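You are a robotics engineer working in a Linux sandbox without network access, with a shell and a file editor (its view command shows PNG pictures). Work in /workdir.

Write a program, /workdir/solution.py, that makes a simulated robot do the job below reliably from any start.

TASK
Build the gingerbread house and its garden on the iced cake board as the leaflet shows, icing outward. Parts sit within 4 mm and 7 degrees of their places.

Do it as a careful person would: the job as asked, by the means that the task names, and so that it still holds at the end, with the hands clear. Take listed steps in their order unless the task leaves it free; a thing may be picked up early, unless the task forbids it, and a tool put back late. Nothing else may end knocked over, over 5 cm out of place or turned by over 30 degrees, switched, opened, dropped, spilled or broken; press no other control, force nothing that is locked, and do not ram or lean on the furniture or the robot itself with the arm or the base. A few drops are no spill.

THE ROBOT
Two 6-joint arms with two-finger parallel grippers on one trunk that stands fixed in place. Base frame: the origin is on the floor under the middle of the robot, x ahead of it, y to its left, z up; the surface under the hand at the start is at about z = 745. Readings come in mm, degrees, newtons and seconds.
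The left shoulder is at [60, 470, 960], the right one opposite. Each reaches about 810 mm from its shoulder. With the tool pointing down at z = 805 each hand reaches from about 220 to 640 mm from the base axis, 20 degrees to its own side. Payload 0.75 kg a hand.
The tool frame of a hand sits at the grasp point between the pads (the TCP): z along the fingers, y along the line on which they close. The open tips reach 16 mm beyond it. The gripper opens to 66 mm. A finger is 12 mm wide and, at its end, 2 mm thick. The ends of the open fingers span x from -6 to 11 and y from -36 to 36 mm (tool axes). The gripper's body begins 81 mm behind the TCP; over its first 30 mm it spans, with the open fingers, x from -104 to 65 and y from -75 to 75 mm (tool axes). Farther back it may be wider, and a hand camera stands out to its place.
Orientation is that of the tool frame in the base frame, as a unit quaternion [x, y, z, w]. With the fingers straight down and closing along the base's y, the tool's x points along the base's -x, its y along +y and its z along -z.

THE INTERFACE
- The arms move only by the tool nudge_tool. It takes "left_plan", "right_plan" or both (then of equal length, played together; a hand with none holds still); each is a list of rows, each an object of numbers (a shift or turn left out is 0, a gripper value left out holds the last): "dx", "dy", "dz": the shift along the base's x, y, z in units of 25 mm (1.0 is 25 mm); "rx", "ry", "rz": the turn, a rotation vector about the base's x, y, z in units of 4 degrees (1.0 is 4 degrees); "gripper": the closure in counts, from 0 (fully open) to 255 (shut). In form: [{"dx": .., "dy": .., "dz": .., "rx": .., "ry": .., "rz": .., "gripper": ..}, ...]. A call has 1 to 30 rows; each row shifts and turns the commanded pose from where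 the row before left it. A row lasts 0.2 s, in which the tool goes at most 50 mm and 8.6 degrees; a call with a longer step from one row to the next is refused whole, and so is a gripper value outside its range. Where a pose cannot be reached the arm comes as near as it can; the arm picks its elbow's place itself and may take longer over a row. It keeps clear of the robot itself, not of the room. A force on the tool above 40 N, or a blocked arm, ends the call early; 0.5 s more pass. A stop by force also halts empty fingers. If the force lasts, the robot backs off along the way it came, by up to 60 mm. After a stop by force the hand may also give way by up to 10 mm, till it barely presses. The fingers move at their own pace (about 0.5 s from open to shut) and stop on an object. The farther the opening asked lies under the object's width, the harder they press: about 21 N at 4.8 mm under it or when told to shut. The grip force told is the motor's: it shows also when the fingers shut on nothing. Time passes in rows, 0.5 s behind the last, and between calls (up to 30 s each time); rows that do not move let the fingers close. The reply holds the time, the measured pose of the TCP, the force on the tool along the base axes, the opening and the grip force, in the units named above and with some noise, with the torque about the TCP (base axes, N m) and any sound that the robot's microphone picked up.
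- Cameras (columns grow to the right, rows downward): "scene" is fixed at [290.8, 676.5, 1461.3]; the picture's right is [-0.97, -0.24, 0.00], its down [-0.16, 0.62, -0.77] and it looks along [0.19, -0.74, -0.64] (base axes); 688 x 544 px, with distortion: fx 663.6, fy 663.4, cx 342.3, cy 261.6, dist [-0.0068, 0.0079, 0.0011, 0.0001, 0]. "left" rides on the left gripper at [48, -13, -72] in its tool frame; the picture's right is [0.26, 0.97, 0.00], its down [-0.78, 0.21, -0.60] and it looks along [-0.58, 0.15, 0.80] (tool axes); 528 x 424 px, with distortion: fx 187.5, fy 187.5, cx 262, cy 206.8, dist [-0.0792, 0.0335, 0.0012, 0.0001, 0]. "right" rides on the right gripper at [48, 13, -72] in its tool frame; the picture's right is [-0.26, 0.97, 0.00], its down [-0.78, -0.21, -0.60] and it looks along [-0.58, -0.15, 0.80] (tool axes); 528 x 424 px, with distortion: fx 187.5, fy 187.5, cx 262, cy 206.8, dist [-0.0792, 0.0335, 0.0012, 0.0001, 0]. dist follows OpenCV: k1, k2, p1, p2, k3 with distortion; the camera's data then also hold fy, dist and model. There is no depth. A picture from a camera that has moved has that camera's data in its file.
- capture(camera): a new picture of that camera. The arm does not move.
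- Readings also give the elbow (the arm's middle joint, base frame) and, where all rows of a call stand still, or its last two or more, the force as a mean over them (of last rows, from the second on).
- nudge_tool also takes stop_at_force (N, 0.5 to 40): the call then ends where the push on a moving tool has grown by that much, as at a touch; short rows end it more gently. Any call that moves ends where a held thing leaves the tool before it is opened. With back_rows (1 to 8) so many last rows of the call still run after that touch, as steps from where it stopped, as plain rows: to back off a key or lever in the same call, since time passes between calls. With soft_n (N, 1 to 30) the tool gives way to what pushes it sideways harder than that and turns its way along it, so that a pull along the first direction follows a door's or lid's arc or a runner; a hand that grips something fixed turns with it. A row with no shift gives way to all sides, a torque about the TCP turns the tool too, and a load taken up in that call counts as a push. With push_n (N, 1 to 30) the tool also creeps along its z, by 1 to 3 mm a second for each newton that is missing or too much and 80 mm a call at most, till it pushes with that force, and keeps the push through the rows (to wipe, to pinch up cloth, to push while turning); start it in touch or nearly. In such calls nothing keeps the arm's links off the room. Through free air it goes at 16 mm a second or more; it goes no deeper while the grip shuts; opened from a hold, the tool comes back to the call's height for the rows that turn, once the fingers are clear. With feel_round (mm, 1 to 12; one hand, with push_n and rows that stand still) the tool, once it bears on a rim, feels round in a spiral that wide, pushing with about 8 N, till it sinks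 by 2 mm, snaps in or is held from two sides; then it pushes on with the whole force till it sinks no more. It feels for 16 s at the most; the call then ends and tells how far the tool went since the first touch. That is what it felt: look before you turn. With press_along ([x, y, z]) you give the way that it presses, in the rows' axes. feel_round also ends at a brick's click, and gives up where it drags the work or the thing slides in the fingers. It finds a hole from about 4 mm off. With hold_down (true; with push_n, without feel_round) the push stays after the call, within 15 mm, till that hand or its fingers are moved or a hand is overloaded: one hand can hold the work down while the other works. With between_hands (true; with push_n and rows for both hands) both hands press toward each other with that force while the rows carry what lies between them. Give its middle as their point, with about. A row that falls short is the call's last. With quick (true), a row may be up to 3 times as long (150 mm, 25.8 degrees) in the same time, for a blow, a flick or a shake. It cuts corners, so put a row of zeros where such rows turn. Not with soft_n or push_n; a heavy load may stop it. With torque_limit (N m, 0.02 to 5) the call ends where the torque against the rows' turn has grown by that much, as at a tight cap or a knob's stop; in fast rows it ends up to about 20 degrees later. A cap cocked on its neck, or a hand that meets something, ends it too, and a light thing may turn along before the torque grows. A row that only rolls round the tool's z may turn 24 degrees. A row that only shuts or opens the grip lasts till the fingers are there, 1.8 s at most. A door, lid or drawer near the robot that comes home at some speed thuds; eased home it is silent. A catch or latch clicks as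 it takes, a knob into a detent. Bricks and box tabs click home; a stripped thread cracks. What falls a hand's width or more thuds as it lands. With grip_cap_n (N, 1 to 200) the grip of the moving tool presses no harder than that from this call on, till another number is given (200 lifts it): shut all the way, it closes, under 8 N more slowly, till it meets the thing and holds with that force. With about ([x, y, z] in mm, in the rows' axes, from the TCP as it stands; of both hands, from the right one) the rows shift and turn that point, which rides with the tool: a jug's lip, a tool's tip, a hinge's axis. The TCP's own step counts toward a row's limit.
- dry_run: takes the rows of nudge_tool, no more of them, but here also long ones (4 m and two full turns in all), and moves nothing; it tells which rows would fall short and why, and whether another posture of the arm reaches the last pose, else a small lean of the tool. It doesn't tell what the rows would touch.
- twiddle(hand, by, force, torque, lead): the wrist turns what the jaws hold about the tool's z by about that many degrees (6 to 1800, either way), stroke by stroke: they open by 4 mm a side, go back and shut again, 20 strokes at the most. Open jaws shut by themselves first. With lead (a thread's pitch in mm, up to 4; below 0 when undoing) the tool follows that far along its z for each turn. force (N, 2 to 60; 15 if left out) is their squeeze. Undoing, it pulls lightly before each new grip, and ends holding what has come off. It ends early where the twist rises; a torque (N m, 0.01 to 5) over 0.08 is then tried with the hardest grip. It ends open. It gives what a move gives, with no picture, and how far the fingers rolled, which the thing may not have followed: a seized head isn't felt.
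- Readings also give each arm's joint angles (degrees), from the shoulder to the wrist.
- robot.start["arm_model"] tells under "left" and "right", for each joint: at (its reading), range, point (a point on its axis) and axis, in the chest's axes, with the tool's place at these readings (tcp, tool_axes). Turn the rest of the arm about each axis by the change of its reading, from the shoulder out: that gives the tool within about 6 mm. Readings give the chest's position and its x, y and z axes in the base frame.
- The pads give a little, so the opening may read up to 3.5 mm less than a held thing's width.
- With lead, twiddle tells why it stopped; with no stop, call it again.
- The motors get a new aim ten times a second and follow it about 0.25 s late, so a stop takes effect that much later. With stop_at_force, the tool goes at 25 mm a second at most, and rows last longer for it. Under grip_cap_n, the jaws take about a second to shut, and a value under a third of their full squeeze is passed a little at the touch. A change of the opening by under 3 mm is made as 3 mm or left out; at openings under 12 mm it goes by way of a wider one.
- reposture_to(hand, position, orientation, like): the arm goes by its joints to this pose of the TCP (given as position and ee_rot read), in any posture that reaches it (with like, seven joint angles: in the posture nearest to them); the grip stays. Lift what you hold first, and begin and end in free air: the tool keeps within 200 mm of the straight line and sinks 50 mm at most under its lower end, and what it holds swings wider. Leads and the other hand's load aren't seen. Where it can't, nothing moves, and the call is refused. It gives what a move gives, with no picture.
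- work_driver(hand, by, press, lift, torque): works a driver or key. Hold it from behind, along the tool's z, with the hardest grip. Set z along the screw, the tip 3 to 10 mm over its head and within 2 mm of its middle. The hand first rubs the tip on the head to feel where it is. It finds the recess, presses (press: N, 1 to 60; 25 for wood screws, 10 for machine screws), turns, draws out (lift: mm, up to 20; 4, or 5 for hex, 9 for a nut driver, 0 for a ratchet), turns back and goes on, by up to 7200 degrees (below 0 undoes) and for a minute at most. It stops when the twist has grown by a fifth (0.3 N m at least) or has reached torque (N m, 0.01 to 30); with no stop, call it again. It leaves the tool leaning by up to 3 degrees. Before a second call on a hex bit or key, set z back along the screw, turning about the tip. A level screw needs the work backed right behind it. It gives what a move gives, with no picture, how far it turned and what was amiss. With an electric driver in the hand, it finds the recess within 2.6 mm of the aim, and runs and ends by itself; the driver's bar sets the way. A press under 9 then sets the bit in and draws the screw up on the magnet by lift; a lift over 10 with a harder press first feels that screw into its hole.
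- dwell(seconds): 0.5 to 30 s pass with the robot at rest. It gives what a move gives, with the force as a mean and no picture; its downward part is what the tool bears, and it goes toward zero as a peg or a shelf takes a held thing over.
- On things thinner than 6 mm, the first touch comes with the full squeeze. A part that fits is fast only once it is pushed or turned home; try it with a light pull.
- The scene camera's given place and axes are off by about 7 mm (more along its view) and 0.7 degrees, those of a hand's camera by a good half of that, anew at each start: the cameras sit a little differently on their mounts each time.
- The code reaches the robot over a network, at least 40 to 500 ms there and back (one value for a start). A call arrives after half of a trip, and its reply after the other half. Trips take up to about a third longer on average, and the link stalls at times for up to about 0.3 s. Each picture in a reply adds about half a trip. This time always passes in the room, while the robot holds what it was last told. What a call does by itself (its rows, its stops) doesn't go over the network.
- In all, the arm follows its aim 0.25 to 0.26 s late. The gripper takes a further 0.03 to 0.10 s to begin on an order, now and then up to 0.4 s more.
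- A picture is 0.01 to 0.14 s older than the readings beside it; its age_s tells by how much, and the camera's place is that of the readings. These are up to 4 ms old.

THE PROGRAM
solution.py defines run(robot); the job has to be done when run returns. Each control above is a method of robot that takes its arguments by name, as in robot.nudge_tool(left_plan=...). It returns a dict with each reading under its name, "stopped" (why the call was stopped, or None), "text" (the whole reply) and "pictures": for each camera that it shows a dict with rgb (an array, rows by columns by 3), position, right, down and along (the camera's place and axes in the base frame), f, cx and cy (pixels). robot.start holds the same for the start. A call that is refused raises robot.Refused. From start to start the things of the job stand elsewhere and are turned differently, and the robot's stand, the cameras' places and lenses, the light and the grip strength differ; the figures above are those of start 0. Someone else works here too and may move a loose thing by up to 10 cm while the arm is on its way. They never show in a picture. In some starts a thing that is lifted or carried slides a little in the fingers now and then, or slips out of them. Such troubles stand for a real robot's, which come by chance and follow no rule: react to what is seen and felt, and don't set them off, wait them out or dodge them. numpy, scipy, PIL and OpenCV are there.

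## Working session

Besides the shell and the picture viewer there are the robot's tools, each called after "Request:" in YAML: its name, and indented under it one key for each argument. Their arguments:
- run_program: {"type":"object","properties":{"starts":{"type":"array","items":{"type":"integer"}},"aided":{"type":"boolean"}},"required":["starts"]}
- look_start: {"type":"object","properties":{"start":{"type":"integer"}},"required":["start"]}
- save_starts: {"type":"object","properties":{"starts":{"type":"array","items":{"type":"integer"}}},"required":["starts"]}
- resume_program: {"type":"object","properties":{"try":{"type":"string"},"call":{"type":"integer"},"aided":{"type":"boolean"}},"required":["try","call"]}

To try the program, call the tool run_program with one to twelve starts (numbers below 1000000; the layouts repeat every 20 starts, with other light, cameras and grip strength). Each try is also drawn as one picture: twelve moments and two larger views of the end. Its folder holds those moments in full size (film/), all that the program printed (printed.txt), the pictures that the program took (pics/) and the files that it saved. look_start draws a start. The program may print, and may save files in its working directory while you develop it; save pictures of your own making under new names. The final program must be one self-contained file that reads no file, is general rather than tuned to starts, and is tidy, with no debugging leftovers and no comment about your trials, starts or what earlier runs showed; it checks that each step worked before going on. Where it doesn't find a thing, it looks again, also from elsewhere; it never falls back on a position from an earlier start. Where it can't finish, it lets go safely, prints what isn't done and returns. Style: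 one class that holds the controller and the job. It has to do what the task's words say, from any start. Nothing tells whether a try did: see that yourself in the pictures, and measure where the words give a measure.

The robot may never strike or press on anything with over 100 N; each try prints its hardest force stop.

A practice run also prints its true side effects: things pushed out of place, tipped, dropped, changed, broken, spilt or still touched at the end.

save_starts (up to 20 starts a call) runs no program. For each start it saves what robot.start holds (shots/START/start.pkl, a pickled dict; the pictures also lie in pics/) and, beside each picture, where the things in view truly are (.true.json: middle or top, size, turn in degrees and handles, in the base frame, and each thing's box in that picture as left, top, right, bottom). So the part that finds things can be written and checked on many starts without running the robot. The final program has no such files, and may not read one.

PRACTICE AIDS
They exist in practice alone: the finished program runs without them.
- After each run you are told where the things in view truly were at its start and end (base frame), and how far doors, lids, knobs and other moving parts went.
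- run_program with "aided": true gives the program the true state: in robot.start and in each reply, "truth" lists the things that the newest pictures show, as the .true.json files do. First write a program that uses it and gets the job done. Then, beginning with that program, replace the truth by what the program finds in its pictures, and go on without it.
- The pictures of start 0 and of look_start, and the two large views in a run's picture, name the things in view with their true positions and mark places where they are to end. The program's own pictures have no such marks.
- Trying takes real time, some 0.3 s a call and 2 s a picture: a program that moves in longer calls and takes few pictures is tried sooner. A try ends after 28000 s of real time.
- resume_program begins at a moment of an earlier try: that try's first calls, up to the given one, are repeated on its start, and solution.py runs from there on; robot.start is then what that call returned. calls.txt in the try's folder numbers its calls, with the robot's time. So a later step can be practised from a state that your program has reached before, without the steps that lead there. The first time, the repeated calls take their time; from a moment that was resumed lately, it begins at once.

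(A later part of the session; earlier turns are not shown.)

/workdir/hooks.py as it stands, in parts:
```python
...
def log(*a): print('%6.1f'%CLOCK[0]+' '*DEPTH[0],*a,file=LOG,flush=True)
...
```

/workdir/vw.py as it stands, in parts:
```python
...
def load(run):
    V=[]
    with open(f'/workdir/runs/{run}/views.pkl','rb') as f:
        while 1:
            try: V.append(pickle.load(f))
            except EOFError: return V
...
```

```bash
cd /workdir
cat > lg.sh <<'E'
#!/bin/bash
# lg.sh run from to : compact log
sed -n $2,$3p /workdir/runs/$1/log.txt | grep -v "travel\|watch\|retire\|TEXT stops" | cut -c1-150 | sed 's/^ *[0-9.]* *//; s/inch \(.\) \[[^]]*\]/i\1/; s/ F \[[^]]*\]//; s/  */ /g; s/\[ /[/g; s/off place/op/; s/ gap [0-9.]*$//' | awk '/^(i[lr]|glide)/{sub(/miss /,""); printf "%s; ", $0; n=1; next} {if(n)print ""; n=0} /^V/{printf "%s ", $0; v=1; next} {print}' 
E
chmod +x lg.sh; ./lg.sh 016_start3 176 225;  python vw.py 016_start3 @wall2 s110 c3 33 34 35 36 37 38
```

```text
V35 l wall 20/39 1.3; board 147/156 1.2; wall 83/99 1.1 op [0.3 -1.7 16.4] [-0.3 0.6 0.2] doubt 0.6 ERR [-0.4 -0.5 -3.6]
glide r 6.8 n2 [-0.7 -1.7 -1.3] 0.7deg; glide r 2.2 n1 [-0.6 -0.1 -0.5] 0.4deg; ir [0.2 -0.1 -0.9]; ir [1. 0.5 2.7]; ir [2.7 1.2 4.8]; ir [2.6 1.3 7.8]; 
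V36 r wall 106/147 0.4; board 185/195 0.3; wall 119/134 0.3 op [4. 0.4 1.3] [-0.7 -0.5 0.4] doubt 0.8 ERR [-0.3 -0.3 -3.7]
V37 l wall 21/30 0.2; board 116/120 0.2; wall 85/101 0.2 op [4. 0.3 1.3] [-0.7 -0.6 0.4] doubt 0.8 ERR [-0.3 -0.3 -3.7]
glide r 11.7 n3 [-0.5 -1.2 -2. ] 0.4deg; 
V38 r wall 107/152 0.1; board 183/186 0.3; wall 101/107 0.3 op [4.9 -1.5 12.1] [-0.5 -0.7 0.4] doubt 0.8 ERR [-0.5 -0.2 -3.9]
V39 l wall 23/40 0.2; board 122/132 0.2; wall 86/101 0.2 op [4.9 -1.5 12.2] [-0.6 -0.7 0.4] doubt 0.8 ERR [-0.5 -0.2 -3.8]
glide r 5.1 n2 [-0.1 0.3 -1.3] 0.2deg; ir [0.1 -0. 0.1]; ir [1.3 0.5 1.3]; ir [2.7 0.3 5.3]; ir [3.3 1. 7.4]; 
V40 r wall 102/147 0.1; board 186/194 0.3; wall 121/130 0.3 op [5. 0.6 1.2] [-0.1 -0.8 0.2] doubt 0.8 ERR [-0.5 -0.4 -3.8]
V41 l wall 21/29 0.1; board 114/116 0.1; wall 85/100 0.1 op [5. 0.5 1.2] [-0.1 -0.9 0.2] doubt 0.8 ERR [-0.5 -0.4 -3.8]
glide r 11.8 n3 [-0.5 0.1 -0.7] 1.0deg; 
V42 r wall 113/157 0.1; board 185/186 0.2; wall 93/97 0.2 op [6.3 0.4 13.6] [0.5 -2. 0.6] doubt 0.8 ERR [-0.7 0.1 -4.4]
V43 l wall 21/37 0.2; board 124/130 0.1; wall 85/99 0.1 op [6.4 0.3 13.8] [0.5 -2. 0.6] doubt 0.7 ERR [-0.6 0.1 -4.2]
glide r 5.1 n2 [-0.6 -1.3 -1.6] 0.1deg; glide r 2.1 n1 [0.2 -0.1 -0.4] 0.3deg; ir [0.9 -0.2 0.4]; ir [0.5 0.1 1.5]; ir [2.4 1.1 4.6]; ir [2.9 1.6 7.3]; 
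V44 r wall 108/148 0.1; board 186/195 0.3; wall 114/127 0.2 op [6.1 0.2 1.5] [0.2 -1. 0.1] doubt 0.8 ERR [-0.4 0.1 -3.5]
V45 l wall 23/30 0.1; board 116/118 0.1; wall 85/99 0.1 op [6.2 0.2 1.5] [0.2 -1.1 0.1] doubt 0.8 ERR [-0.4 0.1 -3.5]
glide r 11.5 n3 [0.1 0.2 -0.6] 0.2deg; 
V46 r wall 114/154 0.1; board 183/187 0.4; wall 93/95 0.4 op [7.4 -0.2 13.7] [0.6 -1.1 0.2] doubt 0.8 ERR [-0.2 -0.5 -4.3]
V47 l wall 19/39! 0.1; board 125/132 0.2; wall 84/98 0.2 op [7.4 -0.2 13.7] [0.6 -1.1 0.2] doubt 0.8 ERR [-0.1 -0.5 -4.3]
glide r 8.0 n2 [-0.3 -0.8 -0.1] 0.2deg; glide r 0.8 n1 [0. -0.1 -0.6] 0.1deg; ir [-0.1 -0.7 0. ]; ir [0.7 -0.4 0.5]; 
```

View /workdir/v/o.png

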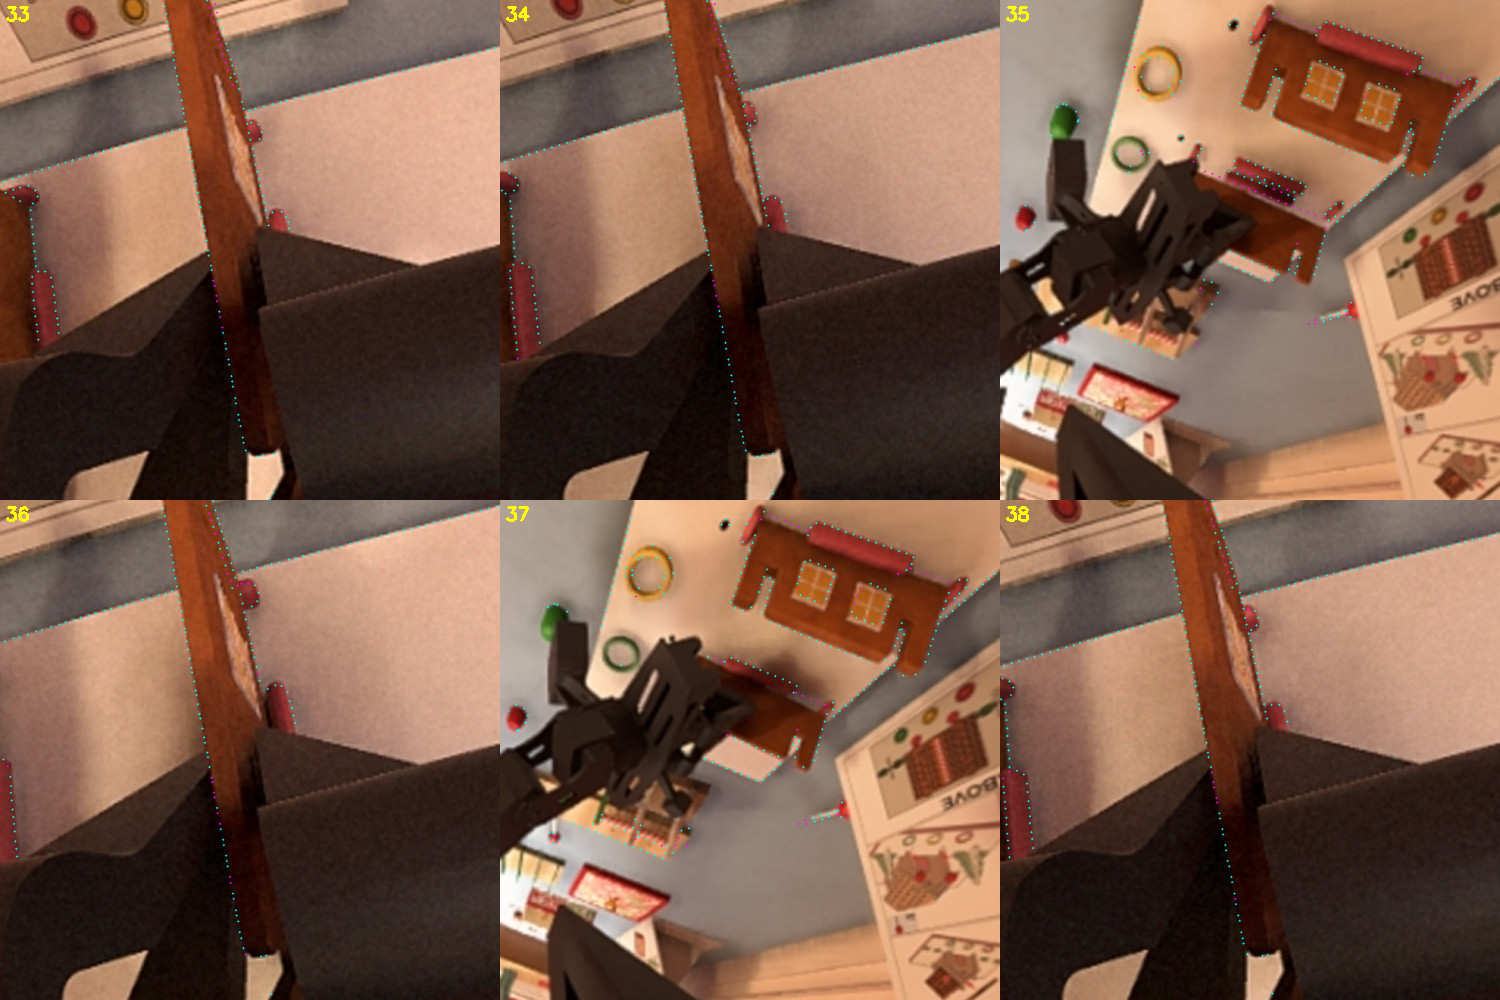

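```bash
cd /workdir && ./lg.sh 016_start0 150 171; echo; ./lg.sh 016_start0 420 493; python vw.py 016_start0 @roof2 s150 c3 $(sed -n 420,493p runs/016_start0/log.txt | grep -o " V[0-9]* " | tr -d ' V' | sed -n '5,8p;13,14p')
```

```text
il [0.4 -0.2 2.8]; il [2.3 -1.8 7.1]; glide l 8.3 n2 [-0.4 -0.4 1.2] 0.3deg; 
V31 l wall 133/151 0.3; board 542/560 0.9 op [-2.5 -2. 15.7] [1.8 -0.5 -0.6] doubt 0.8 ERR [-0.2 -0.9 -2.3]
V32 r wall 94/116 0.7; board 500/555 0.2 op [-2.8 -2.1 16.3] [1.8 0.7 -0.3] doubt 0.4 ERR [0.1 -0.9 -1.7]
glide l 7.4 n2 [0. 0.1 -0.9] 0.8deg; il [-0.2 -0.3 -0.5]; il [0.4 0.2 1.4]; il [0.9 0.1 6.5]; 
V33 l wall 108/134 0.4; board 493/534 0.6 op [0. -1.3 1.2] [1. 0. -0.7] doubt 0.8 ERR [0.7 -0.9 -2.8]
V34 r wall 45/80 0.4; board 510/561 0.4 op [-0.3 -1.2 1.5] [1.1 0.8 -0.5] doubt 0.6 ERR [0.8 -0.9 -2.5]
gap l 16.0 -> 16.0 grip 0.1
glide l 57.2 n7 [-0. -0.5 0.2] 0.1deg; 
V35 l wall 79/90 1.4; board 461/477 0.3 op [-1. -0.8 2.2] [0.1 0.8 -0.3] doubt 1.7 ERR [1. 0.1 -2.8]
V36 r wall 80/86 0.9; board 504/552 0.2 op [-2.5 -0.8 3.3] [0.1 3.5 0.1] doubt 0.5 ERR [0.9 0.1 -1.8]
SETBACK0 the wall does not sit in its place

PLAN l@[-57. 0. 28.] tilt 38 depth 29 l@[-57. 0. 28.] tilt 56 depth 29 cost 5.3 
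#478 pick roof left
gap l 16.0 -> 14.8 grip 0.0
V93 l roof 64/68 0.6; panel rac 297/342 0.7 glide l 6.7 n2 [0.7 0.2 2.5] 0.6deg; glide l 45.5 n6 [0.2 0.6 -0.1] 0.1deg; 
gap l 0 -> 6.2 grip 20.9
glide l 34.0 n4 [-0.3 0.2 -2.2] 0.1deg; 
V94 l roof 104/115 1.5 #498 put roof left
V95 l roof 101/113 1.0; board 140/172 1.4; wall 29/32 1.4; door gabl 12/14 1.3; window ga 116/118 1.3 op [0.6 -35.9 0.9] [-0.6 -0. 0.8] doubt 0.9 ERR [0.3 -0.5 -0.4]
glide l 14.6 n3 [-0.4 0.6 -0.7] 1.1deg; 
V96 l roof 86/113 0.2; board 120/152 0.4; wall 23/24 0.4; door gabl 12/13 0.4; window ga 139/163 0.4 op [-0.3 -20.1 -0.8] [0.6 0.5 0.9] doubt 0.8 ERR [0.5 0.1 -0.6]
V97 r roof 81/81 0.9; board 296/302 0.9; roof 11/13 0.9 op [-0.1 -20.1 -0.5] [0.5 0.3 0.9] doubt 0.4 ERR [0.5 0.3 -0.3]
glide l 5.5 n2 [-0.1 0. 0.3] 0.3deg; il [-0.5 0.3 -0.1]; il [-0.1 0.2 0.4]; il [-0.7 -0.2 0.9]; il [-1.3 -0.1 1.8]; 
V98 l roof 58/59 0.3; board 28/56 0.4; wall 15/15 0.3; window ga 105/116 0.3 op [0.5 -1.6 0.8] [0.3 -0.2 0.9] doubt 1.1 ERR [0.6 0.6 -0.5]
V99 r roof 70/72 0.4; board 295/312 0.1; roof 11/13 0.2 op [0.7 -1.4 0.7] [0.3 -0.2 1. ] doubt 0.6 ERR [0.9 0.7 -0.6]
gap l 16.0 -> 15.2 grip 0.1
glide l 45.5 n6 [0.3 0.1 -0.1] 0.2deg; 
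V100 l roof 49/53 1.6; board 136/170 0.6; wall 18/18 0.6; window ga 82/87 0.6 op [0.9 0.4 0.5] [-0.2 -0.5 -0.1] doubt 1.6 ERR [1.9 0.9 0. ]
V101 r roof 74/74 1.2; board 302/312 0.1; roof 12/15 0.3 op [-0.7 0.3 -0.1] [-0.1 0.4 -0.5] doubt 0.7 ERR [1.1 0.8 -0.6]
#529 plan stick [0. 32. 134.]
PLAN r@[-0. 1. 2.] tilt 15 depth 14 r@[-0. 1. 2.] tilt 12 depth 14 cost 0.3 
#529 pick stick right
gap r 21.0 -> 20.7 grip 0.1
V102 r stick 83/121 1.6; candy boa 159/159 1.6 glide r 7.0 n2 [-1.5 0.3 -1.1] 1.2deg; glide r 27.5 n4 [-1. -0.1 -0.7] 0.3deg; 
gap r 0 -> 10.9 grip 20.7
glide r 34.0 n4 [0.3 -1. -2.1] 0.5deg; 
V103 r stick 83/117 1.5 #547 put stick right
V104 r stick 102/119 0.3; board 145/151 1.6; roof 67/67 1.8; roof 22/47! 1.5 op [-0.7 26.2 1. ] [0.5 0.4 0.2] doubt 1.4 ERR [-0.2 -2.2 0.4]
glide r 13.2 n2 [-0.1 -0.5 -1. ] 0.1deg; 
V105 r stick 104/121 0.2; board 151/156 0.1; roof 72/73 0.1; roof 28/53 0.1 op [-0.6 11.8 -0.2] [0.5 -0. 0.1] doubt 1.2 ERR [-0.1 -1.3 1. ]
V106 l stick 42/49 0.8; board 95/97 0.7; roof 91/91 0.9 op [-0.5 11.7 -0.5] [0.1 0. 0.1] doubt 0.6 ERR [-0.1 -1.4 0.7]
glide r 4.7 n1 [-0. -1.3 0.5] 0.6deg; glide r 1.4 n1 [-0.5 -0.2 -2.1] 0.5deg; ir [0.1 -0.1 2.1]; 
V107 r stick 99/120 0.1; board 151/157 0.1; roof 73/76 0.1; roof 31/54 0.1 op [-0.7 5. -0.4] [0.1 -0.1 0. ] doubt 1.1 ERR [-0.5 -2.1 0.7]
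V108 l stick 41/50 0.2; board 97/101 0.2; roof 16/16 0.2; roof 88/89 0.1 op [-0.6 4.9 -0.6] [-0.1 -0.1 -0. ] doubt 0.6 ERR [-0.5 -2.2 0.6]
gap r 21.0 -> 20.7 grip 0.0
glide r 30.1 n4 [0.4 -0.2 -0.2] 0.2deg; 
V109 r stick 102/121 1.6; board 157/167 0.3; roof 62/66 0.2; roof 31/56 0.3 op [0.6 1.7 -0.1] [-0.1 -1. -0. ] doubt 1.9 ERR [-0.4 0.5 1.1]
V110 l stick 61/77 1.4; board 102/104 0.2; roof 20/22 0.2; roof 90/90 0.2 op [0.7 0.4 -0.4] [0.2 -0.9 0.1] doubt 0.7 ERR [-0.4 -0.8 0.7]
#571 plan green tree [115. -20. 0.]
```

View /workdir/v/o.png

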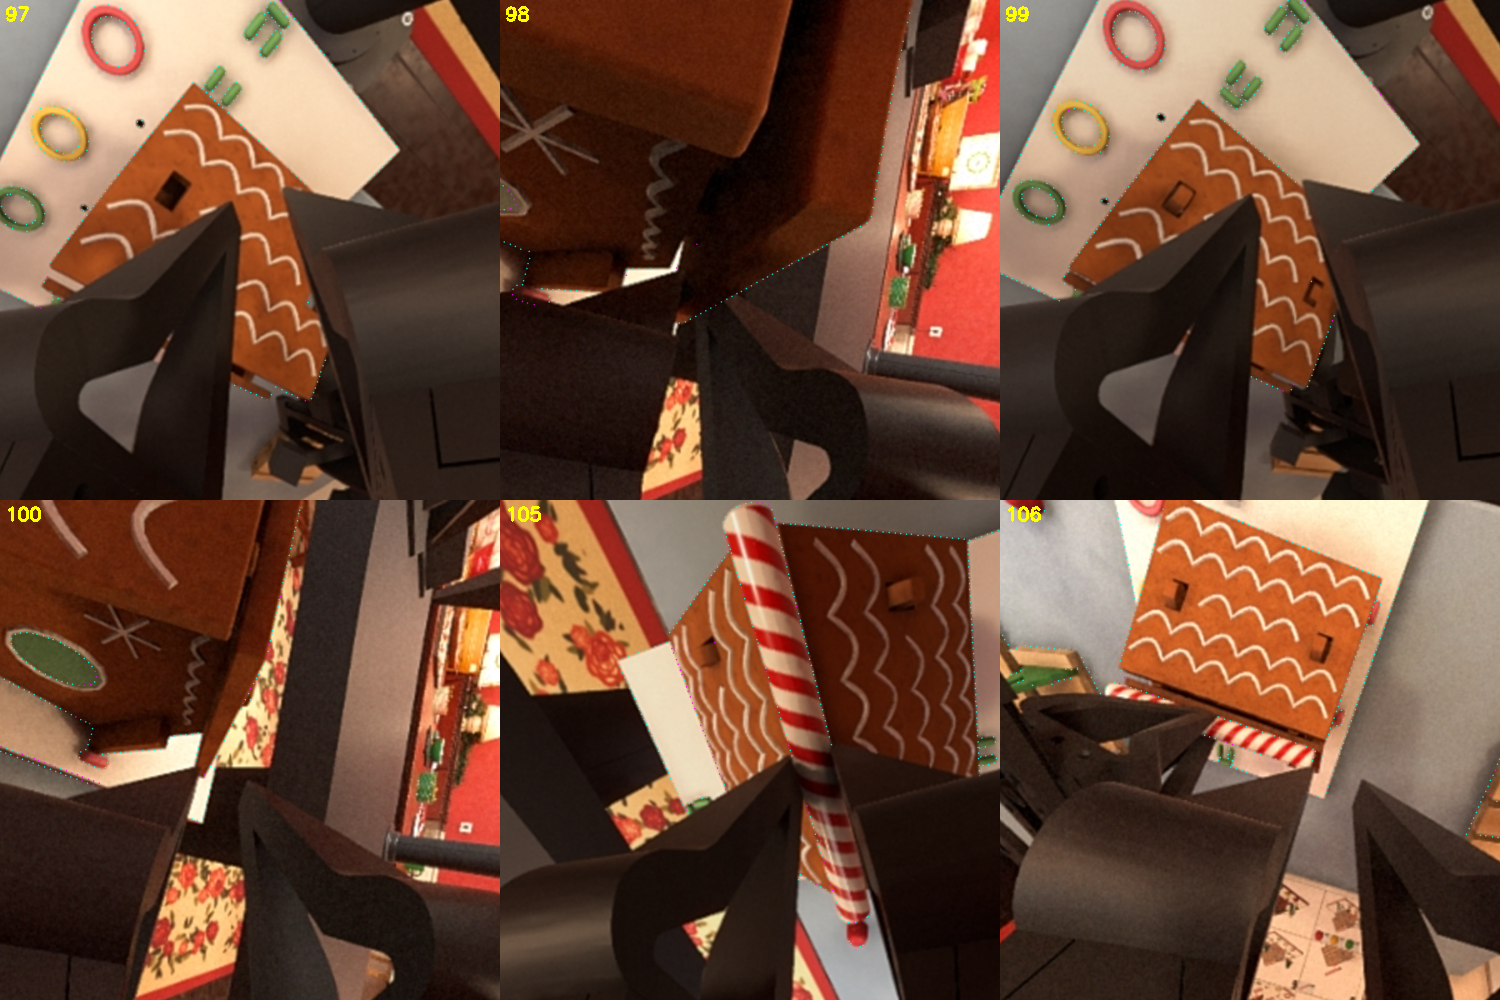

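```bash
cd /workdir && cat > kn.py <<'E'
"kn.py run...: changes in the true state between views, in the board's frame for things on the board"
from vw import *
for run in sys.argv[1:]:
    print('==',run); last={}
    for i,d in enumerate(load(run)):
        tips=[T[:3,3] for T,gap,q in d['arms'].values()]
        T=d['truth'] or []
        for t in T:
            k=t.get('id') or t.get('body') or t['name']
            c=np.array(t['centre'],float); y=t['yaw']
            L=last.setdefault(t['name'],[])
            j=min(range(len(L)),key=lambda j:np.linalg.norm(L[j][0]-c),default=None)
            if j is None or np.linalg.norm(L[j][0]-c)>25:
                if c[2]<(900 if 'stick' in k else 860): L.append([c,y,i])
                continue
            dy=(y-L[j][1]+180)%360-180
            held=any(np.linalg.norm(T_[:3,3]-c)<75 and gap<14.5 for T_,gap,q in d['arms'].values())
            if not held and not L[j][3:]==[True] and (np.linalg.norm(L[j][0]-c)>2.5 or abs(dy)>2.5 and 'gum' not in k): print('V%d-%d'%(L[j][2],i),t['name'],c,'moved',c-L[j][0],'turned',dy)
            L[j]=[c,y,i,held]
E
python - <<'E'
import sys; sys.path.insert(0,'/workdir')
from vw import *
print(load('016_start0')[100]['truth'][:2])
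E
python kn.py 016_start0 | head -50
```

```text
[{'name': 'iced cake board', 'centre': [398.0, -83.0, 756.0], 'size': [310.0, 216.0, 22.0], 'yaw': -4.0, 'tilt': 0, 'foot_top_z': [745.0, 767.0]}, {'name': 'gingerbread wall', 'centre': [447.0, -55.0, 788.0], 'size': [122.0, 7.0, 58.0], 'yaw': 85.0, 'tilt': 0, 'foot_top_z': [759.0, 817.0]}]
== 016_start0
V61-62 gingerbread wall [447. -56. 790.] moved [ 0. -2.  2.] turned 0.0
V63-64 gingerbread wall [447. -54. 788.] moved [ 0.  2. -2.] turned 0.0
V139-155 white tree cookie [ 606. -296.  796.] moved [23.  5.  0.] turned 0.0
V173-174 lollipop [ 350. -120.  801.] moved [  0.   0. -14.] turned 0.0
V175-176 lollipop [ 344. -116.  781.] moved [ -6.   4. -20.] turned 1.0
V177-178 lollipop [ 342. -117.  803.] moved [-2. -1. 22.] turned 0.0
V179-180 lollipop [ 345. -115.  781.] moved [  3.   2. -22.] turned 0.0
V181-182 lollipop [ 344. -115.  803.] moved [-1.  0. 22.] turned 0.0
V183-184 lollipop [ 344. -114.  781.] moved [  0.   1. -22.] turned 0.0
V185-186 lollipop [ 342. -114.  803.] moved [-2.  0. 22.] turned 0.0
V187-188 lollipop [ 344. -114.  780.] moved [  2.   0. -23.] turned 0.0
V198-199 lollipop [ 436. -250.  753.] moved [  4.   1. -24.] turned 7.0
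V199-200 lollipop [ 437. -252.  776.] moved [ 1. -2. 23.] turned -5.0
V195-202 lollipop [ 348. -114.  815.] moved [ 4. -2. 10.] turned -17.0
V202-203 lollipop [ 349. -114.  802.] moved [  1.   0. -13.] turned 0.0
V204-205 lollipop [ 349. -116.  799.] moved [ 0. -2. -3.] turned 1.0
V197-207 lollipop [ 344. -111.  782.] moved [0. 1. 2.] turned -11.0
V206-209 lollipop [ 342. -110.  801.] moved [-7.  6.  2.] turned 5.0
V210-213 lollipop [ 343. -110.  804.] moved [1. 0. 3.] turned -1.0
V212-215 lollipop [ 341. -108.  780.] moved [-3.  2.  0.] turned 1.0
V214-217 lollipop [ 341. -108.  804.] moved [-2.  2.  0.] turned 1.0
V216-219 lollipop [ 345. -110.  780.] moved [ 4. -2.  0.] turned 0.0
V218-221 lollipop [ 343. -110.  803.] moved [ 2. -2. -1.] turned 0.0
V220-223 lollipop [ 344. -108.  782.] moved [-1.  2.  2.] turned 2.0
V222-225 lollipop [ 342. -111.  821.] moved [-1. -1. 18.] turned 14.0
V225-226 lollipop [ 340. -113.  808.] moved [ -2.  -2. -13.] turned 1.0
V224-228 lollipop [ 340. -113.  780.] moved [-4. -5. -2.] turned 13.0
V227-230 lollipop [ 340. -113.  804.] moved [ 0.  0. -4.] turned -1.0
V243-246 lollipop [ 341. -115.  803.] moved [ 0. -3. -1.] turned 0.0
V247-250 lollipop [ 341. -113.  822.] moved [ 0.  2. 19.] turned -1.0
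V250-251 lollipop [ 340. -114.  809.] moved [ -1.  -1. -13.] turned 1.0
V249-253 lollipop [ 341. -114.  783.] moved [0. 0. 3.] turned 0.0
V252-255 lollipop [ 341. -113.  805.] moved [ 1.  1. -4.] turned -1.0
V262-265 lollipop [ 341. -115.  781.] moved [ 0. -3.  0.] turned 0.0
V264-267 lollipop [ 341. -115.  806.] moved [ 1. -4.  0.] turned 0.0
V272-275 lollipop [ 342. -114.  823.] moved [ 3.  0. 17.] turned -1.0
V275-276 lollipop [ 341. -114.  810.] moved [ -1.   0. -13.] turned 1.0
V277-280 lollipop [ 341. -115.  805.] moved [ 0. -1. -5.] turned 0.0
V295-298 lollipop [ 343. -114.  782.] moved [ 2.  2. -1.] turned 0.0
V297-300 lollipop [ 346. -111.  821.] moved [ 5.  3. 16.] turned -12.0
V301-302 lollipop [ 344. -109.  809.] moved [ -2.   2. -12.] turned 0.0
V299-304 lollipop [ 343. -108.  785.] moved [0. 6. 3.] turned -10.0
V303-306 lollipop [ 343. -108.  809.] moved [-1.  1.  0.] turned 3.0
V305-308 lollipop [ 344. -109.  788.] moved [ 1. -1.  3.] turned 2.0
V321-324 lollipop [ 346. -109.  791.] moved [ 2. -1.  5.] turned 3.0
V325-326 gingerbread roof panel [355. -44. 854.] moved [-9.  1.  1.] turned -12.0
V323-326 lollipop [ 341. -112.  829.] moved [-3. -5. 17.] turned 14.0
V326-327 lollipop [ 341. -113.  818.] moved [  0.  -1. -11.] turned -1.0
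V325-329 lollipop [ 341. -113.  789.] moved [-5. -4. -2.] turned 10.0
```

```bash
cd /workdir && ./lg.sh 016_start0 762 835; python - <<'E'
import sys; sys.path.insert(0,'/workdir')
from vw import *
V=load('016_start0')
for i in range(171,181): print(i,[ (t['centre'],t['tilt'],t['foot_top_z']) for t in V[i]['truth'] if t['name']=='lollipop' and t['centre'][2]>760])
E
python vw.py 016_start0 @lollipop s70 c4 170 171 172 173 174 175 176 177
```

```text
PLAN r@[0. -0. -0.] tilt 32 depth 16 r@[0. -0. -0.] tilt 68 depth 16 cost 0.9 
#911 pick lollipop right
gap r 31.0 -> 30.0 grip 0.0
V167 r lollipop 30/71! 0.0 SETBACK1 the lollipop is not where it was
PRINT Setback: the lollipop is not where it was.
V168 s board 233/266 0.1; leaflet 190/192 0.0; panel rac 311/337 0.1; window ga 26/26 0.1; roof 12/28! 0.1; roof 33/37 0.1; tree rack 75/75 0.3 V169 s board 234/267 0.1; leaflet 190/192 0.0; panel rac 249/274 0.1; window ga 26/26 0.1; roof 12/28! 0.1; roof 34/37 0.1; tree rack 74/75 0.1 #921 overlook 
V170 r leaflet 9/16 1.4; tree rack 124/137 1.1; candy boa 97/120 1.1; lollipop 0/15! 0.9; yellow gu 19/19 0.9 try lollipop [365. -493.] -170 33/34 1.0
try lollipop [365. -493.] -171 33/34 1.0
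FOUND lollipop [365. -493. 756.] -170
#923 plan lollipop [-40. -48. 40.]
PLAN r@[-0. -0. -0.] tilt 40 depth 16 r@[-0. -0. -0.] tilt 59 depth 16 cost 0.8 
#923 pick lollipop right
V171 r lollipop 29/45 0.2 glide r 5.4 n2 [0.6 0.1 -0.2] 0.4deg; glide r 29.8 n4 [-1. -0.4 -0.4] 0.7deg; glide r 1.1 n1 [-0.9 -0.6 -0.6] 0.7deg; glide r 1.2 n1 [-0.6 -0.6 -0.5] 0.5deg; 
gap r 0 -> 21.4 grip 20.9
glide r 34.0 n4 [0.1 -0.4 -0.1] 0.7deg; 
V172 r lollipop 32/44 1.3 #942 put lollipop right
V173 r lollipop 26/46 0.8; board 177/198 1.2; door gabl 7/11 1.1; roof 16/60! 1.1; green tre 23/26 1.2; white tre 44/56 1.2; stick 37/38 1.0 op [0. -1.6 35.8] [-0.2 0.6 0.2] doubt 1.7 ERR [0.6 7.5 -1.1]
glide r 14.9 n3 [-1. 0.2 -0.5] 0.3deg; 
V174 r lollipop 22/47! 0.0; board 188/200 0.5; door gabl 17/27 0.6; roof 42/56 0.6; green tre 35/39 0.4; white tre 59/75 0.4 op [0.1 -1.6 21.7] [-0.3 0. 0.1] doubt 1.7 ERR [0.9 7.4 -1.2]
V175 l board 139/147 1.8; roof 9/13 1.7; roof 32/33 1.7; green tre 8/14 1.7; white tre 7/12 1.7; stick 16/20 1.6 op [0. -1.3 22. ] [-0.5 -0. 0.1] doubt 1.4 ERR [0.8 7.6 -0.9]
glide r 7.0 n2 [-0.6 -0.2 2.1] 0.5deg; glide r 2.2 n1 [-0.5 -0.1 2. ] 0.4deg; glide r 2.0 n1 [-0.4 0. 2. ] 0.4deg; glide r 2.0 n1 [-0.3 0. 1.9] 0.4deg; ir [-0.1 -0.2 3.6]; ir [-0.4 -0.6 -1.5]; ir [0.7 -0.2 2.5]; ir [3. -0.8 3.9]; ir [4.5 -1.3 5.1]; ir [3.8 -1.5 2.5]; ir [0.1 -1. 0.4]; 
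V176 r lollipop 29/38 0.4; board 191/198 0.2; wall 14/15 0.2; door gabl 16/30 0.2; roof 38/39 0.2; green tre 55/62 0.1; white tre 65/82 0.3 op [1.1 -0.2 -5.8] [-0.5 -0.2 -0.2] doubt 1.7 ERR [0.4 15.7 -8.7]
V177 l board 125/134 0.3; wall 11/11 0.3; roof 9/13 0.2; roof 29/30 0.2; green tre 8/13 0.3; stick 17/31 0.2 op [1.2 -0.3 -5.9] [-0.5 -0.1 -0.2] doubt 1.6 ERR [0.5 15.7 -8.8]
glide r 23.9 n5 [-1. -1.3 -2.8] 0.5deg; 
V178 r lollipop 28/45 0.4; board 161/180 0.2; door gabl 17/26 0.2; roof 42/44 0.3; green tre 40/46 0.2; white tre 67/83 0.2 op [3. -0.6 16.3] [-0.3 -0.2 0. ] doubt 1.8 ERR [0.2 16.1 -8.6]
V179 l board 137/141 0.2; wall 11/11 0.2; roof 8/12 0.2; roof 26/29 0.2; green tre 7/11 0.3; stick 20/30 0.2 op [3. -0.7 16.1] [-0.3 -0.2 -0. ] doubt 1.3 ERR [0.2 16. -8.8]
glide r 3.3 n1 [-0.2 -0.5 -1.1] 0.4deg; ir [0.5 -0.2 -0.7]; ir [0.1 0.5 0.1]; ir [-0.6 -0.3 -0.6]; ir [-0.5 -0.4 -0.7]; ir [-0.3 -0.3 0.5]; 
V180 r lollipop 31/40 0.1; board 189/202 0.2; wall 15/16 0.2; door gabl 18/29 0.2; roof 37/37 0.2; green tre 56/63 0.2; white tre 63/81 0.2 op [0.5 -0.4 -6.1] [-0.2 0.5 0.1] doubt 1.6 ERR [1. 15.7 -9. ]
V181 l board 128/137 0.0; roof 8/13 0.0; roof 30/31 0.0; green tre 7/11 0.0; stick 23/29 0.0 op [0.5 -0.5 -6.3] [-0.2 0.5 0.2] doubt 1.6 ERR [1. 15.6 -9.2]
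glide r 24.3 n5 [0.1 -0.6 -1.6] 0.1deg; 171 []
172 [([364.0, -513.0, 789.0], 81, [770.0, 807.0])]
173 [([350.0, -120.0, 815.0], 20, [781.0, 850.0])]
174 [([350.0, -120.0, 801.0], 20, [767.0, 836.0])]
175 [([350.0, -120.0, 801.0], 20, [767.0, 836.0])]
176 [([344.0, -116.0, 781.0], 50, [751.0, 811.0])]
177 [([344.0, -116.0, 781.0], 50, [751.0, 811.0])]
178 [([342.0, -117.0, 803.0], 50, [773.0, 833.0])]
179 [([342.0, -117.0, 803.0], 50, [773.0, 833.0])]
180 [([345.0, -115.0, 781.0], 50, [751.0, 810.0])]
```

View /workdir/v/o.png

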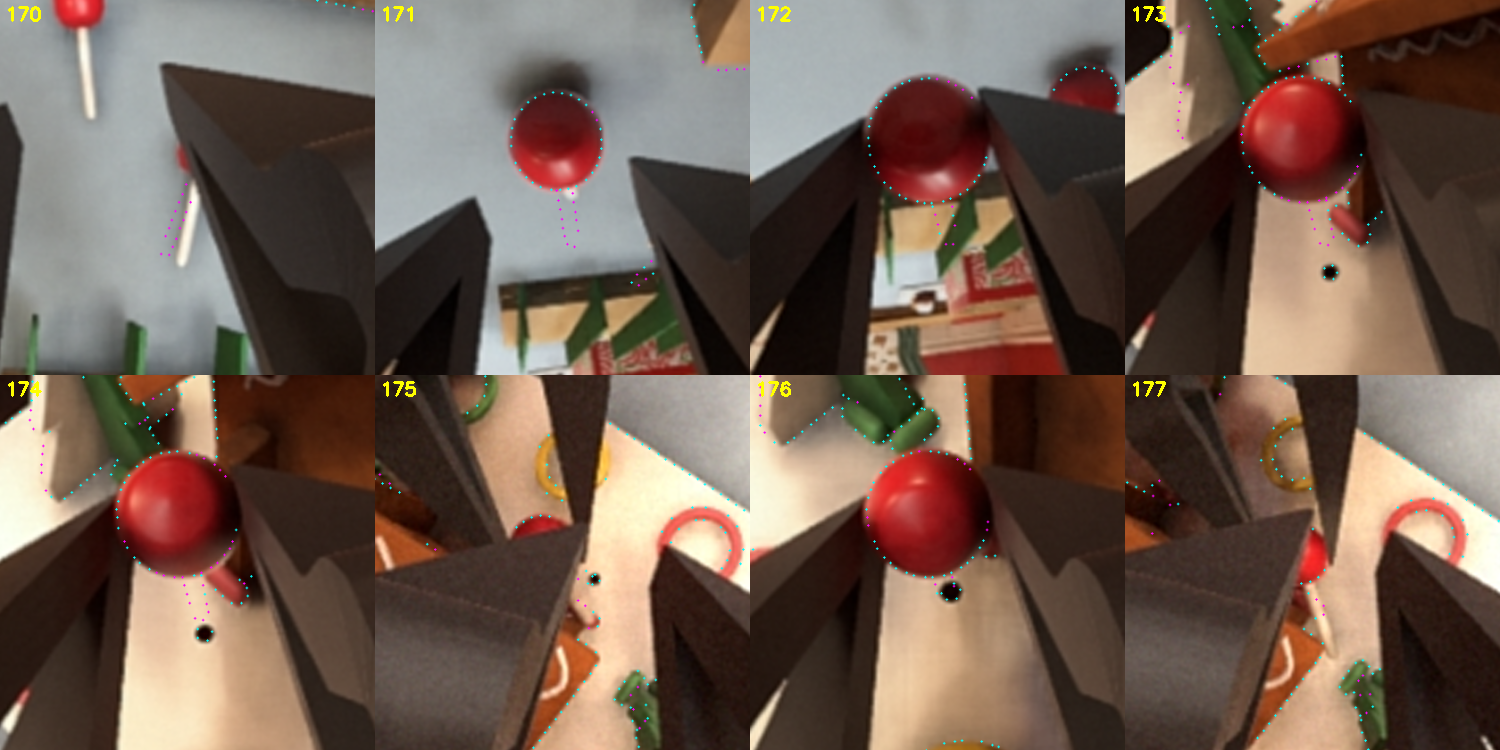

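```bash
cd /workdir && sed -n '/^def lying_poses/,$p' src/e_find.py; ./lg.sh 016_start9 453 552 | cut -c1-260; python vw.py 016_start9 @stick s130 c4 92 93 94 95 $(sed -n 494,549p runs/016_start9/log.txt | grep -o " V[0-9]* " | tr -d ' V' | tail -4)
```

```text
def lying_poses(form):
    """The poses in which a thing rests on a level top."""
    if form is LOLLIPOP:
        return [pose(Z * 11, rot(X * 100.1 * DEG))]
    if form is STICK:
        return [shifted(UPRIGHT, Z * 6)]
    if any(form is kind.form for kind in KINDS.values()) and form.slabs:
        return [pose()] + [pose(Z * 3.5, rot(X * side * 90 * DEG)) @ pose(-form.middle) for side in (-1, 1)]
    return [pose(-Z * form.box[0, 2].round())]


PLAN r@[-0. 1. 3.] tilt 7 depth 14 r@[-0. 1. 3.] tilt 7 depth 14 cost 0.3 
#536 pick stick right
gap r 21.0 -> 20.7 grip 0.1
V92 r stick 25/123! 0.0; candy boa 0/137! 0.0 SETBACK1 the stick is not where it was
PRINT Setback: the stick is not where it was.
V93 s board 79/103 0.1; leaflet 146/146 0.2; panel rac 79/83 0.1; roof 8/22! 0.1; roof 16/20 0.8; tree rack 8/11 0.1; lollipop 18/18 0.1 try candy board [448. -365.] -90 63/84 0.9
try candy board [447. -367.] -91 64/86 0.8
try candy board [447. -367.] -91 65/88 0.8
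try candy board [447. -370.] 91 62/107 1.0
V94 s board 184/211 0.2; leaflet 146/146 0.0; panel rac 132/135 0.1; door gabl 9/11 0.2; roof 7/22! 0.2; roof 19/23 0.8; tree rack 40/45 0.1; g try candy board [447. -367.] -89 46/61 0.7
try candy board [447. -370.] 90 32/46 0.5
#545 overlook 
V95 r board 14/14 0.6; tree rack 73/76 0.7; green tre 17/29 0.7; green tre 51/57 0.7; white tre 14/14 0.7; lollipop 24/50! 0.7 try candy board [445. -368.] -90 158/220 0.8
try candy board [445. -368.] 90 140/215 0.8
try candy board [445. -369.] -90 147/219 0.7
try candy board [445. -369.] 90 138/215 0.8
try candy board [426. -369.] -90 145/246 0.9
try candy board [428. -369.] 90 128/228 0.9
try candy board [433. -369.] 90 135/221 0.9
try candy board [460. -369.] -90 144/206 0.7
try candy board [437. -369.] -90 151/228 0.9
try candy board [433. -369.] 90 136/225 0.9
V96 s board 137/161 0.0; leaflet 146/146 0.1; panel rac 133/135 0.0; door gabl 9/11 0.0; roof 7/22! 0.0; roof 19/23 0.6; tree rack 33/36 0.0; g try candy board [448. -365.] -90 67/78 0.8
try candy board [448. -366.] 89 43/75 0.8
FOUND candy board [448. -365. 740.] -90
#548 plan stick [0. 32. 134.]
PLAN r@[-0. 1. 0.] tilt 5 depth 14 r@[-0. 1. 0.] tilt 4 depth 14 cost 0.1 
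#548 pick stick right
V97 r stick 21/108! 0.0; candy boa 1/138! 0.0 SETBACK2 the stick is not where it was
PRINT Setback: the stick is not where it was.
V98 s board 87/114 0.0; leaflet 146/146 0.1; panel rac 133/135 0.0; door gabl 9/11 0.0; roof 8/22! 0.0; roof 19/23 0.3; tree rack 9/13 0.0; lol try candy board [448. -365.] -90 62/82 0.8
try candy board [448. -367.] 90 59/105 0.9
V99 s board 184/210 0.0; leaflet 146/146 0.0; panel rac 132/135 0.0; door gabl 9/11 0.0; roof 7/22! 0.0; roof 20/23 0.2; tree rack 42/46 0.0; g try candy board [447. -366.] -90 44/56 0.8
try candy board [448. -370.] 90 31/48 0.4
#554 overlook 
V100 r board 20/25 1.5; door gabl 14/14 1.5; roof 7/10 2.0; tree rack 43/56 1.1; green tre 29/32 1.1; white tre 12/14 1.2; lollipop 29/62! 0.5; try candy board [448. -366.] -90 139/189 0.9
try candy board [446. -370.] -90 138/189 0.9
try candy board [446. -370.] 90 116/227 1.0
try candy board [446. -370.] -90 147/192 0.9
try candy board [446. -370.] -90 120/186 0.9
try candy board [446. -369.] 89 119/224 1.0
V101 s board 186/211 0.0; leaflet 146/146 0.0; panel rac 133/135 0.0; door gabl 9/11 0.0; roof 7/22! 0.0; roof 20/23 0.1; tree rack 27/30 0.0;  try candy board [447. -368.] -87 11/14 0.2
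#557 overlook 
V102 r board 97/106 1.3; leaflet 48/67 0.9; panel rac 9/11 1.9; tree rack 26/27 0.8; green tre 26/29 0.8; white tre 12/18 0.7; lollipop 7/15! 1 try candy board [442. -366.] -90 126/174 0.9
try candy board [441. -366.] 90 127/215 1.0
try candy board [446. -368.] -91 134/173 0.9
try candy board [406. -367.] -91 87/171 0.9
try candy board [460. -368.] -91 92/171 0.8
FOUND candy board [446. -368. 745.] -91
#559 plan stick [0. 32. 134.]
PLAN r@[0. 1. 1.] tilt 5 depth 14 r@[0. 1. 1.] tilt 5 depth 14 cost 0.2 
#559 pick stick right
V103 r stick 39/110! 2.9; candy boa 143/143 2.9 SETBACK3 the stick is not where it was
PRINT Setback: the stick is not where it was.
V104 s board 83/101 0.1; leaflet 146/146 0.2; panel rac 133/135 0.1; door gabl 9/11 0.1; roof 7/22! 0.1; roof 22/23 0.2; candy boa 52/73 0.3; l try stick [498. -339.] -91 10/13 0.6
try stick [553. -573.] -89 30/32 1.0
try stick [605. -572.] -89 30/32 1.0
try stick [677. -601.] -179 24/36 1.0
FOUND stick [553. -573. 751.] -89
#562 plan stick [0. 32. 134.]
PLAN r@[-0. 1. -2.] tilt 6 depth 14 r@[-0. 1. -2.] tilt 6 depth 14 cost 1.4 
#562 pick stick right
V105 r stick 72/118 0.9 glide r 7.3 n2 [-1.5 0.3 -2.1] 0.4deg; glide r 26.2 n4 [4.2 -0.4 13.8] 1.2deg; glide r 14.5 n3 [5.1 -0.6 13.5] 1.6deg; glide r 14.5 n3 [5.3 -0.6 13.6] 1.6deg; glide r 14.6 n3 [5.3 -0.7 13.6] 1.7deg; glide r 14.6 n3 [5.6 -0.6 14. ] 1.2de
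STOPPED stopped (right hand): the force on the tool passed its limit at 44 N (the readings are from after the stop); the commanded pose is now
TEXT stopped (right hand): the force on the tool passed its limit at 44 N (the readings are from after the stop); the commanded pose is now th
SETBACK4 the right arm was stopped: stopped (right hand): the force on the tool passed its limit at 44 N (the readings are from after the stopTraceback (most recent call last):
  File "/workdir/vw.py", line 36, in <module>
    else: im=overlay(V[int(a)],focus,size); im=cv2.resize(im,None,fx=1500/cols/im.shape[1],fy=1500/cols/im.shape[1],interpolation=cv2.INTER_AREA); cv2.putText(im,a,(5,20),0,.6,(0,255,255),2); ims.append(im)
             ~~~~~~~^^^^^^^^^^^^^^^^^^^^^^
  File "/workdir/vw.py", line 26, in overlay
    c=[b for b in B if b.name.startswith(focus.rstrip('12'))][-1 if focus[-1]=='2' else 0]; u=project(v,apply(c.T,c.form.middle))[0]
      ~~~~~~~~~~~~~~~~~~~~~~~~~~~~~~~~~~~~~~~~~~~~~~~~~~~~~~~^^^^^^^^^^^^^^^^^^^^^^^^^^^^^
IndexError: list index out of range
```

View /workdir/v/o.png

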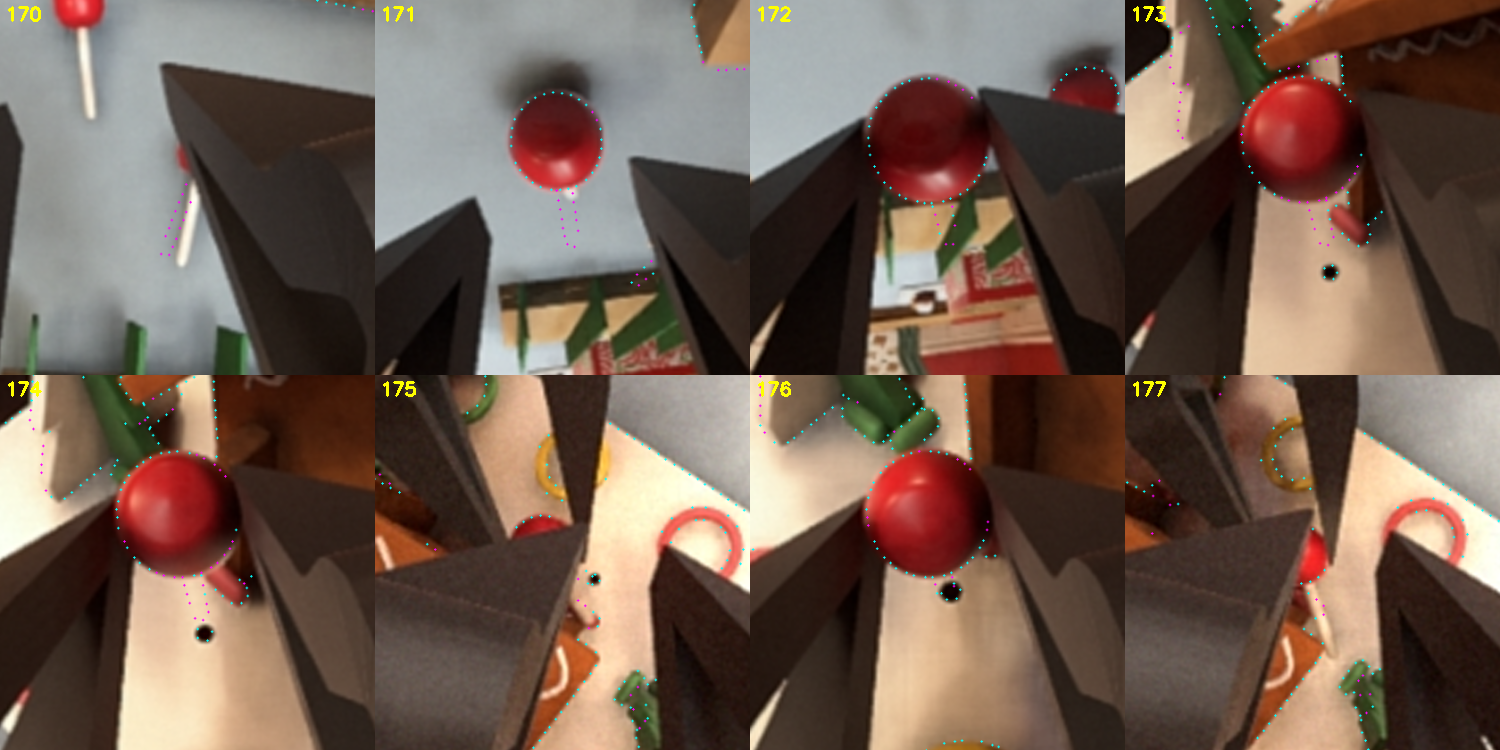

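```bash
cd /workdir && sed -i 's/rot(X \* 100.1 \* DEG)/rot(X * 79.9 * DEG)/' src/e_find.py && grep -n "candy" runs/016_start9/log.txt | head -12 | cut -c1-200; python vw.py 016_start9 c3 92 103 105 95 96 102
```

```text
30:   0.0    try candy board [ 432. -361.] -92 78/100 1.0
31:   0.0    try candy board [ 432. -362.] 88 59/117 1.0
32:   0.0    try candy board [ 432. -363.] 88 59/117 1.0
33:   0.0    try candy board [ 432. -361.] -92 77/100 1.0
34:   0.0    try candy board [ 432. -367.] 88 72/116 1.0
35:   0.0    try candy board [ 432. -367.] -92 86/116 1.0
36:   0.0    try candy board [ 432. -361.] -92 80/104 1.0
37:   0.0 FOUND candy board [ 432. -361.  745.] -92
38:   0.0 V1 s board 149/161 0.2; leaflet 146/146 0.6; panel rac 17/22 0.6; wall 8/11 0.6; door gabl 11/11 0.6; window ga 10/11 0.6; roof 21/24 0.6; roof 25/26 0.7; tree rack 43/46 0.7; green tre 8/10
50:  23.9 V2 s board 256/283 2.7; leaflet 146/146 1.7; panel rac 49/50 2.8; wall 18/19 3.1; wall 17/20 3.1; door gabl 21/21 2.8; window ga 17/18 2.8; roof 23/26 2.8; roof 23/26 2.7; tree rack 43/45 1.
56:  30.2 V3 r leaflet 4/21! 32.1; tree rack 14/53! 11.7; white tre 7/19! 11.0; white tre 28/68! 10.4; candy boa 88/113 10.8; stick 43/57 9.4
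59:  30.2 V4 s board 252/280 0.6; leaflet 146/146 0.0; panel rac 50/52 0.4; wall 17/19 0.5; wall 17/20 0.4; door gabl 21/21 0.4; window ga 15/18 0.4; roof 23/26 0.6; roof 23/26 0.4; tree rack 37/38 0.
```

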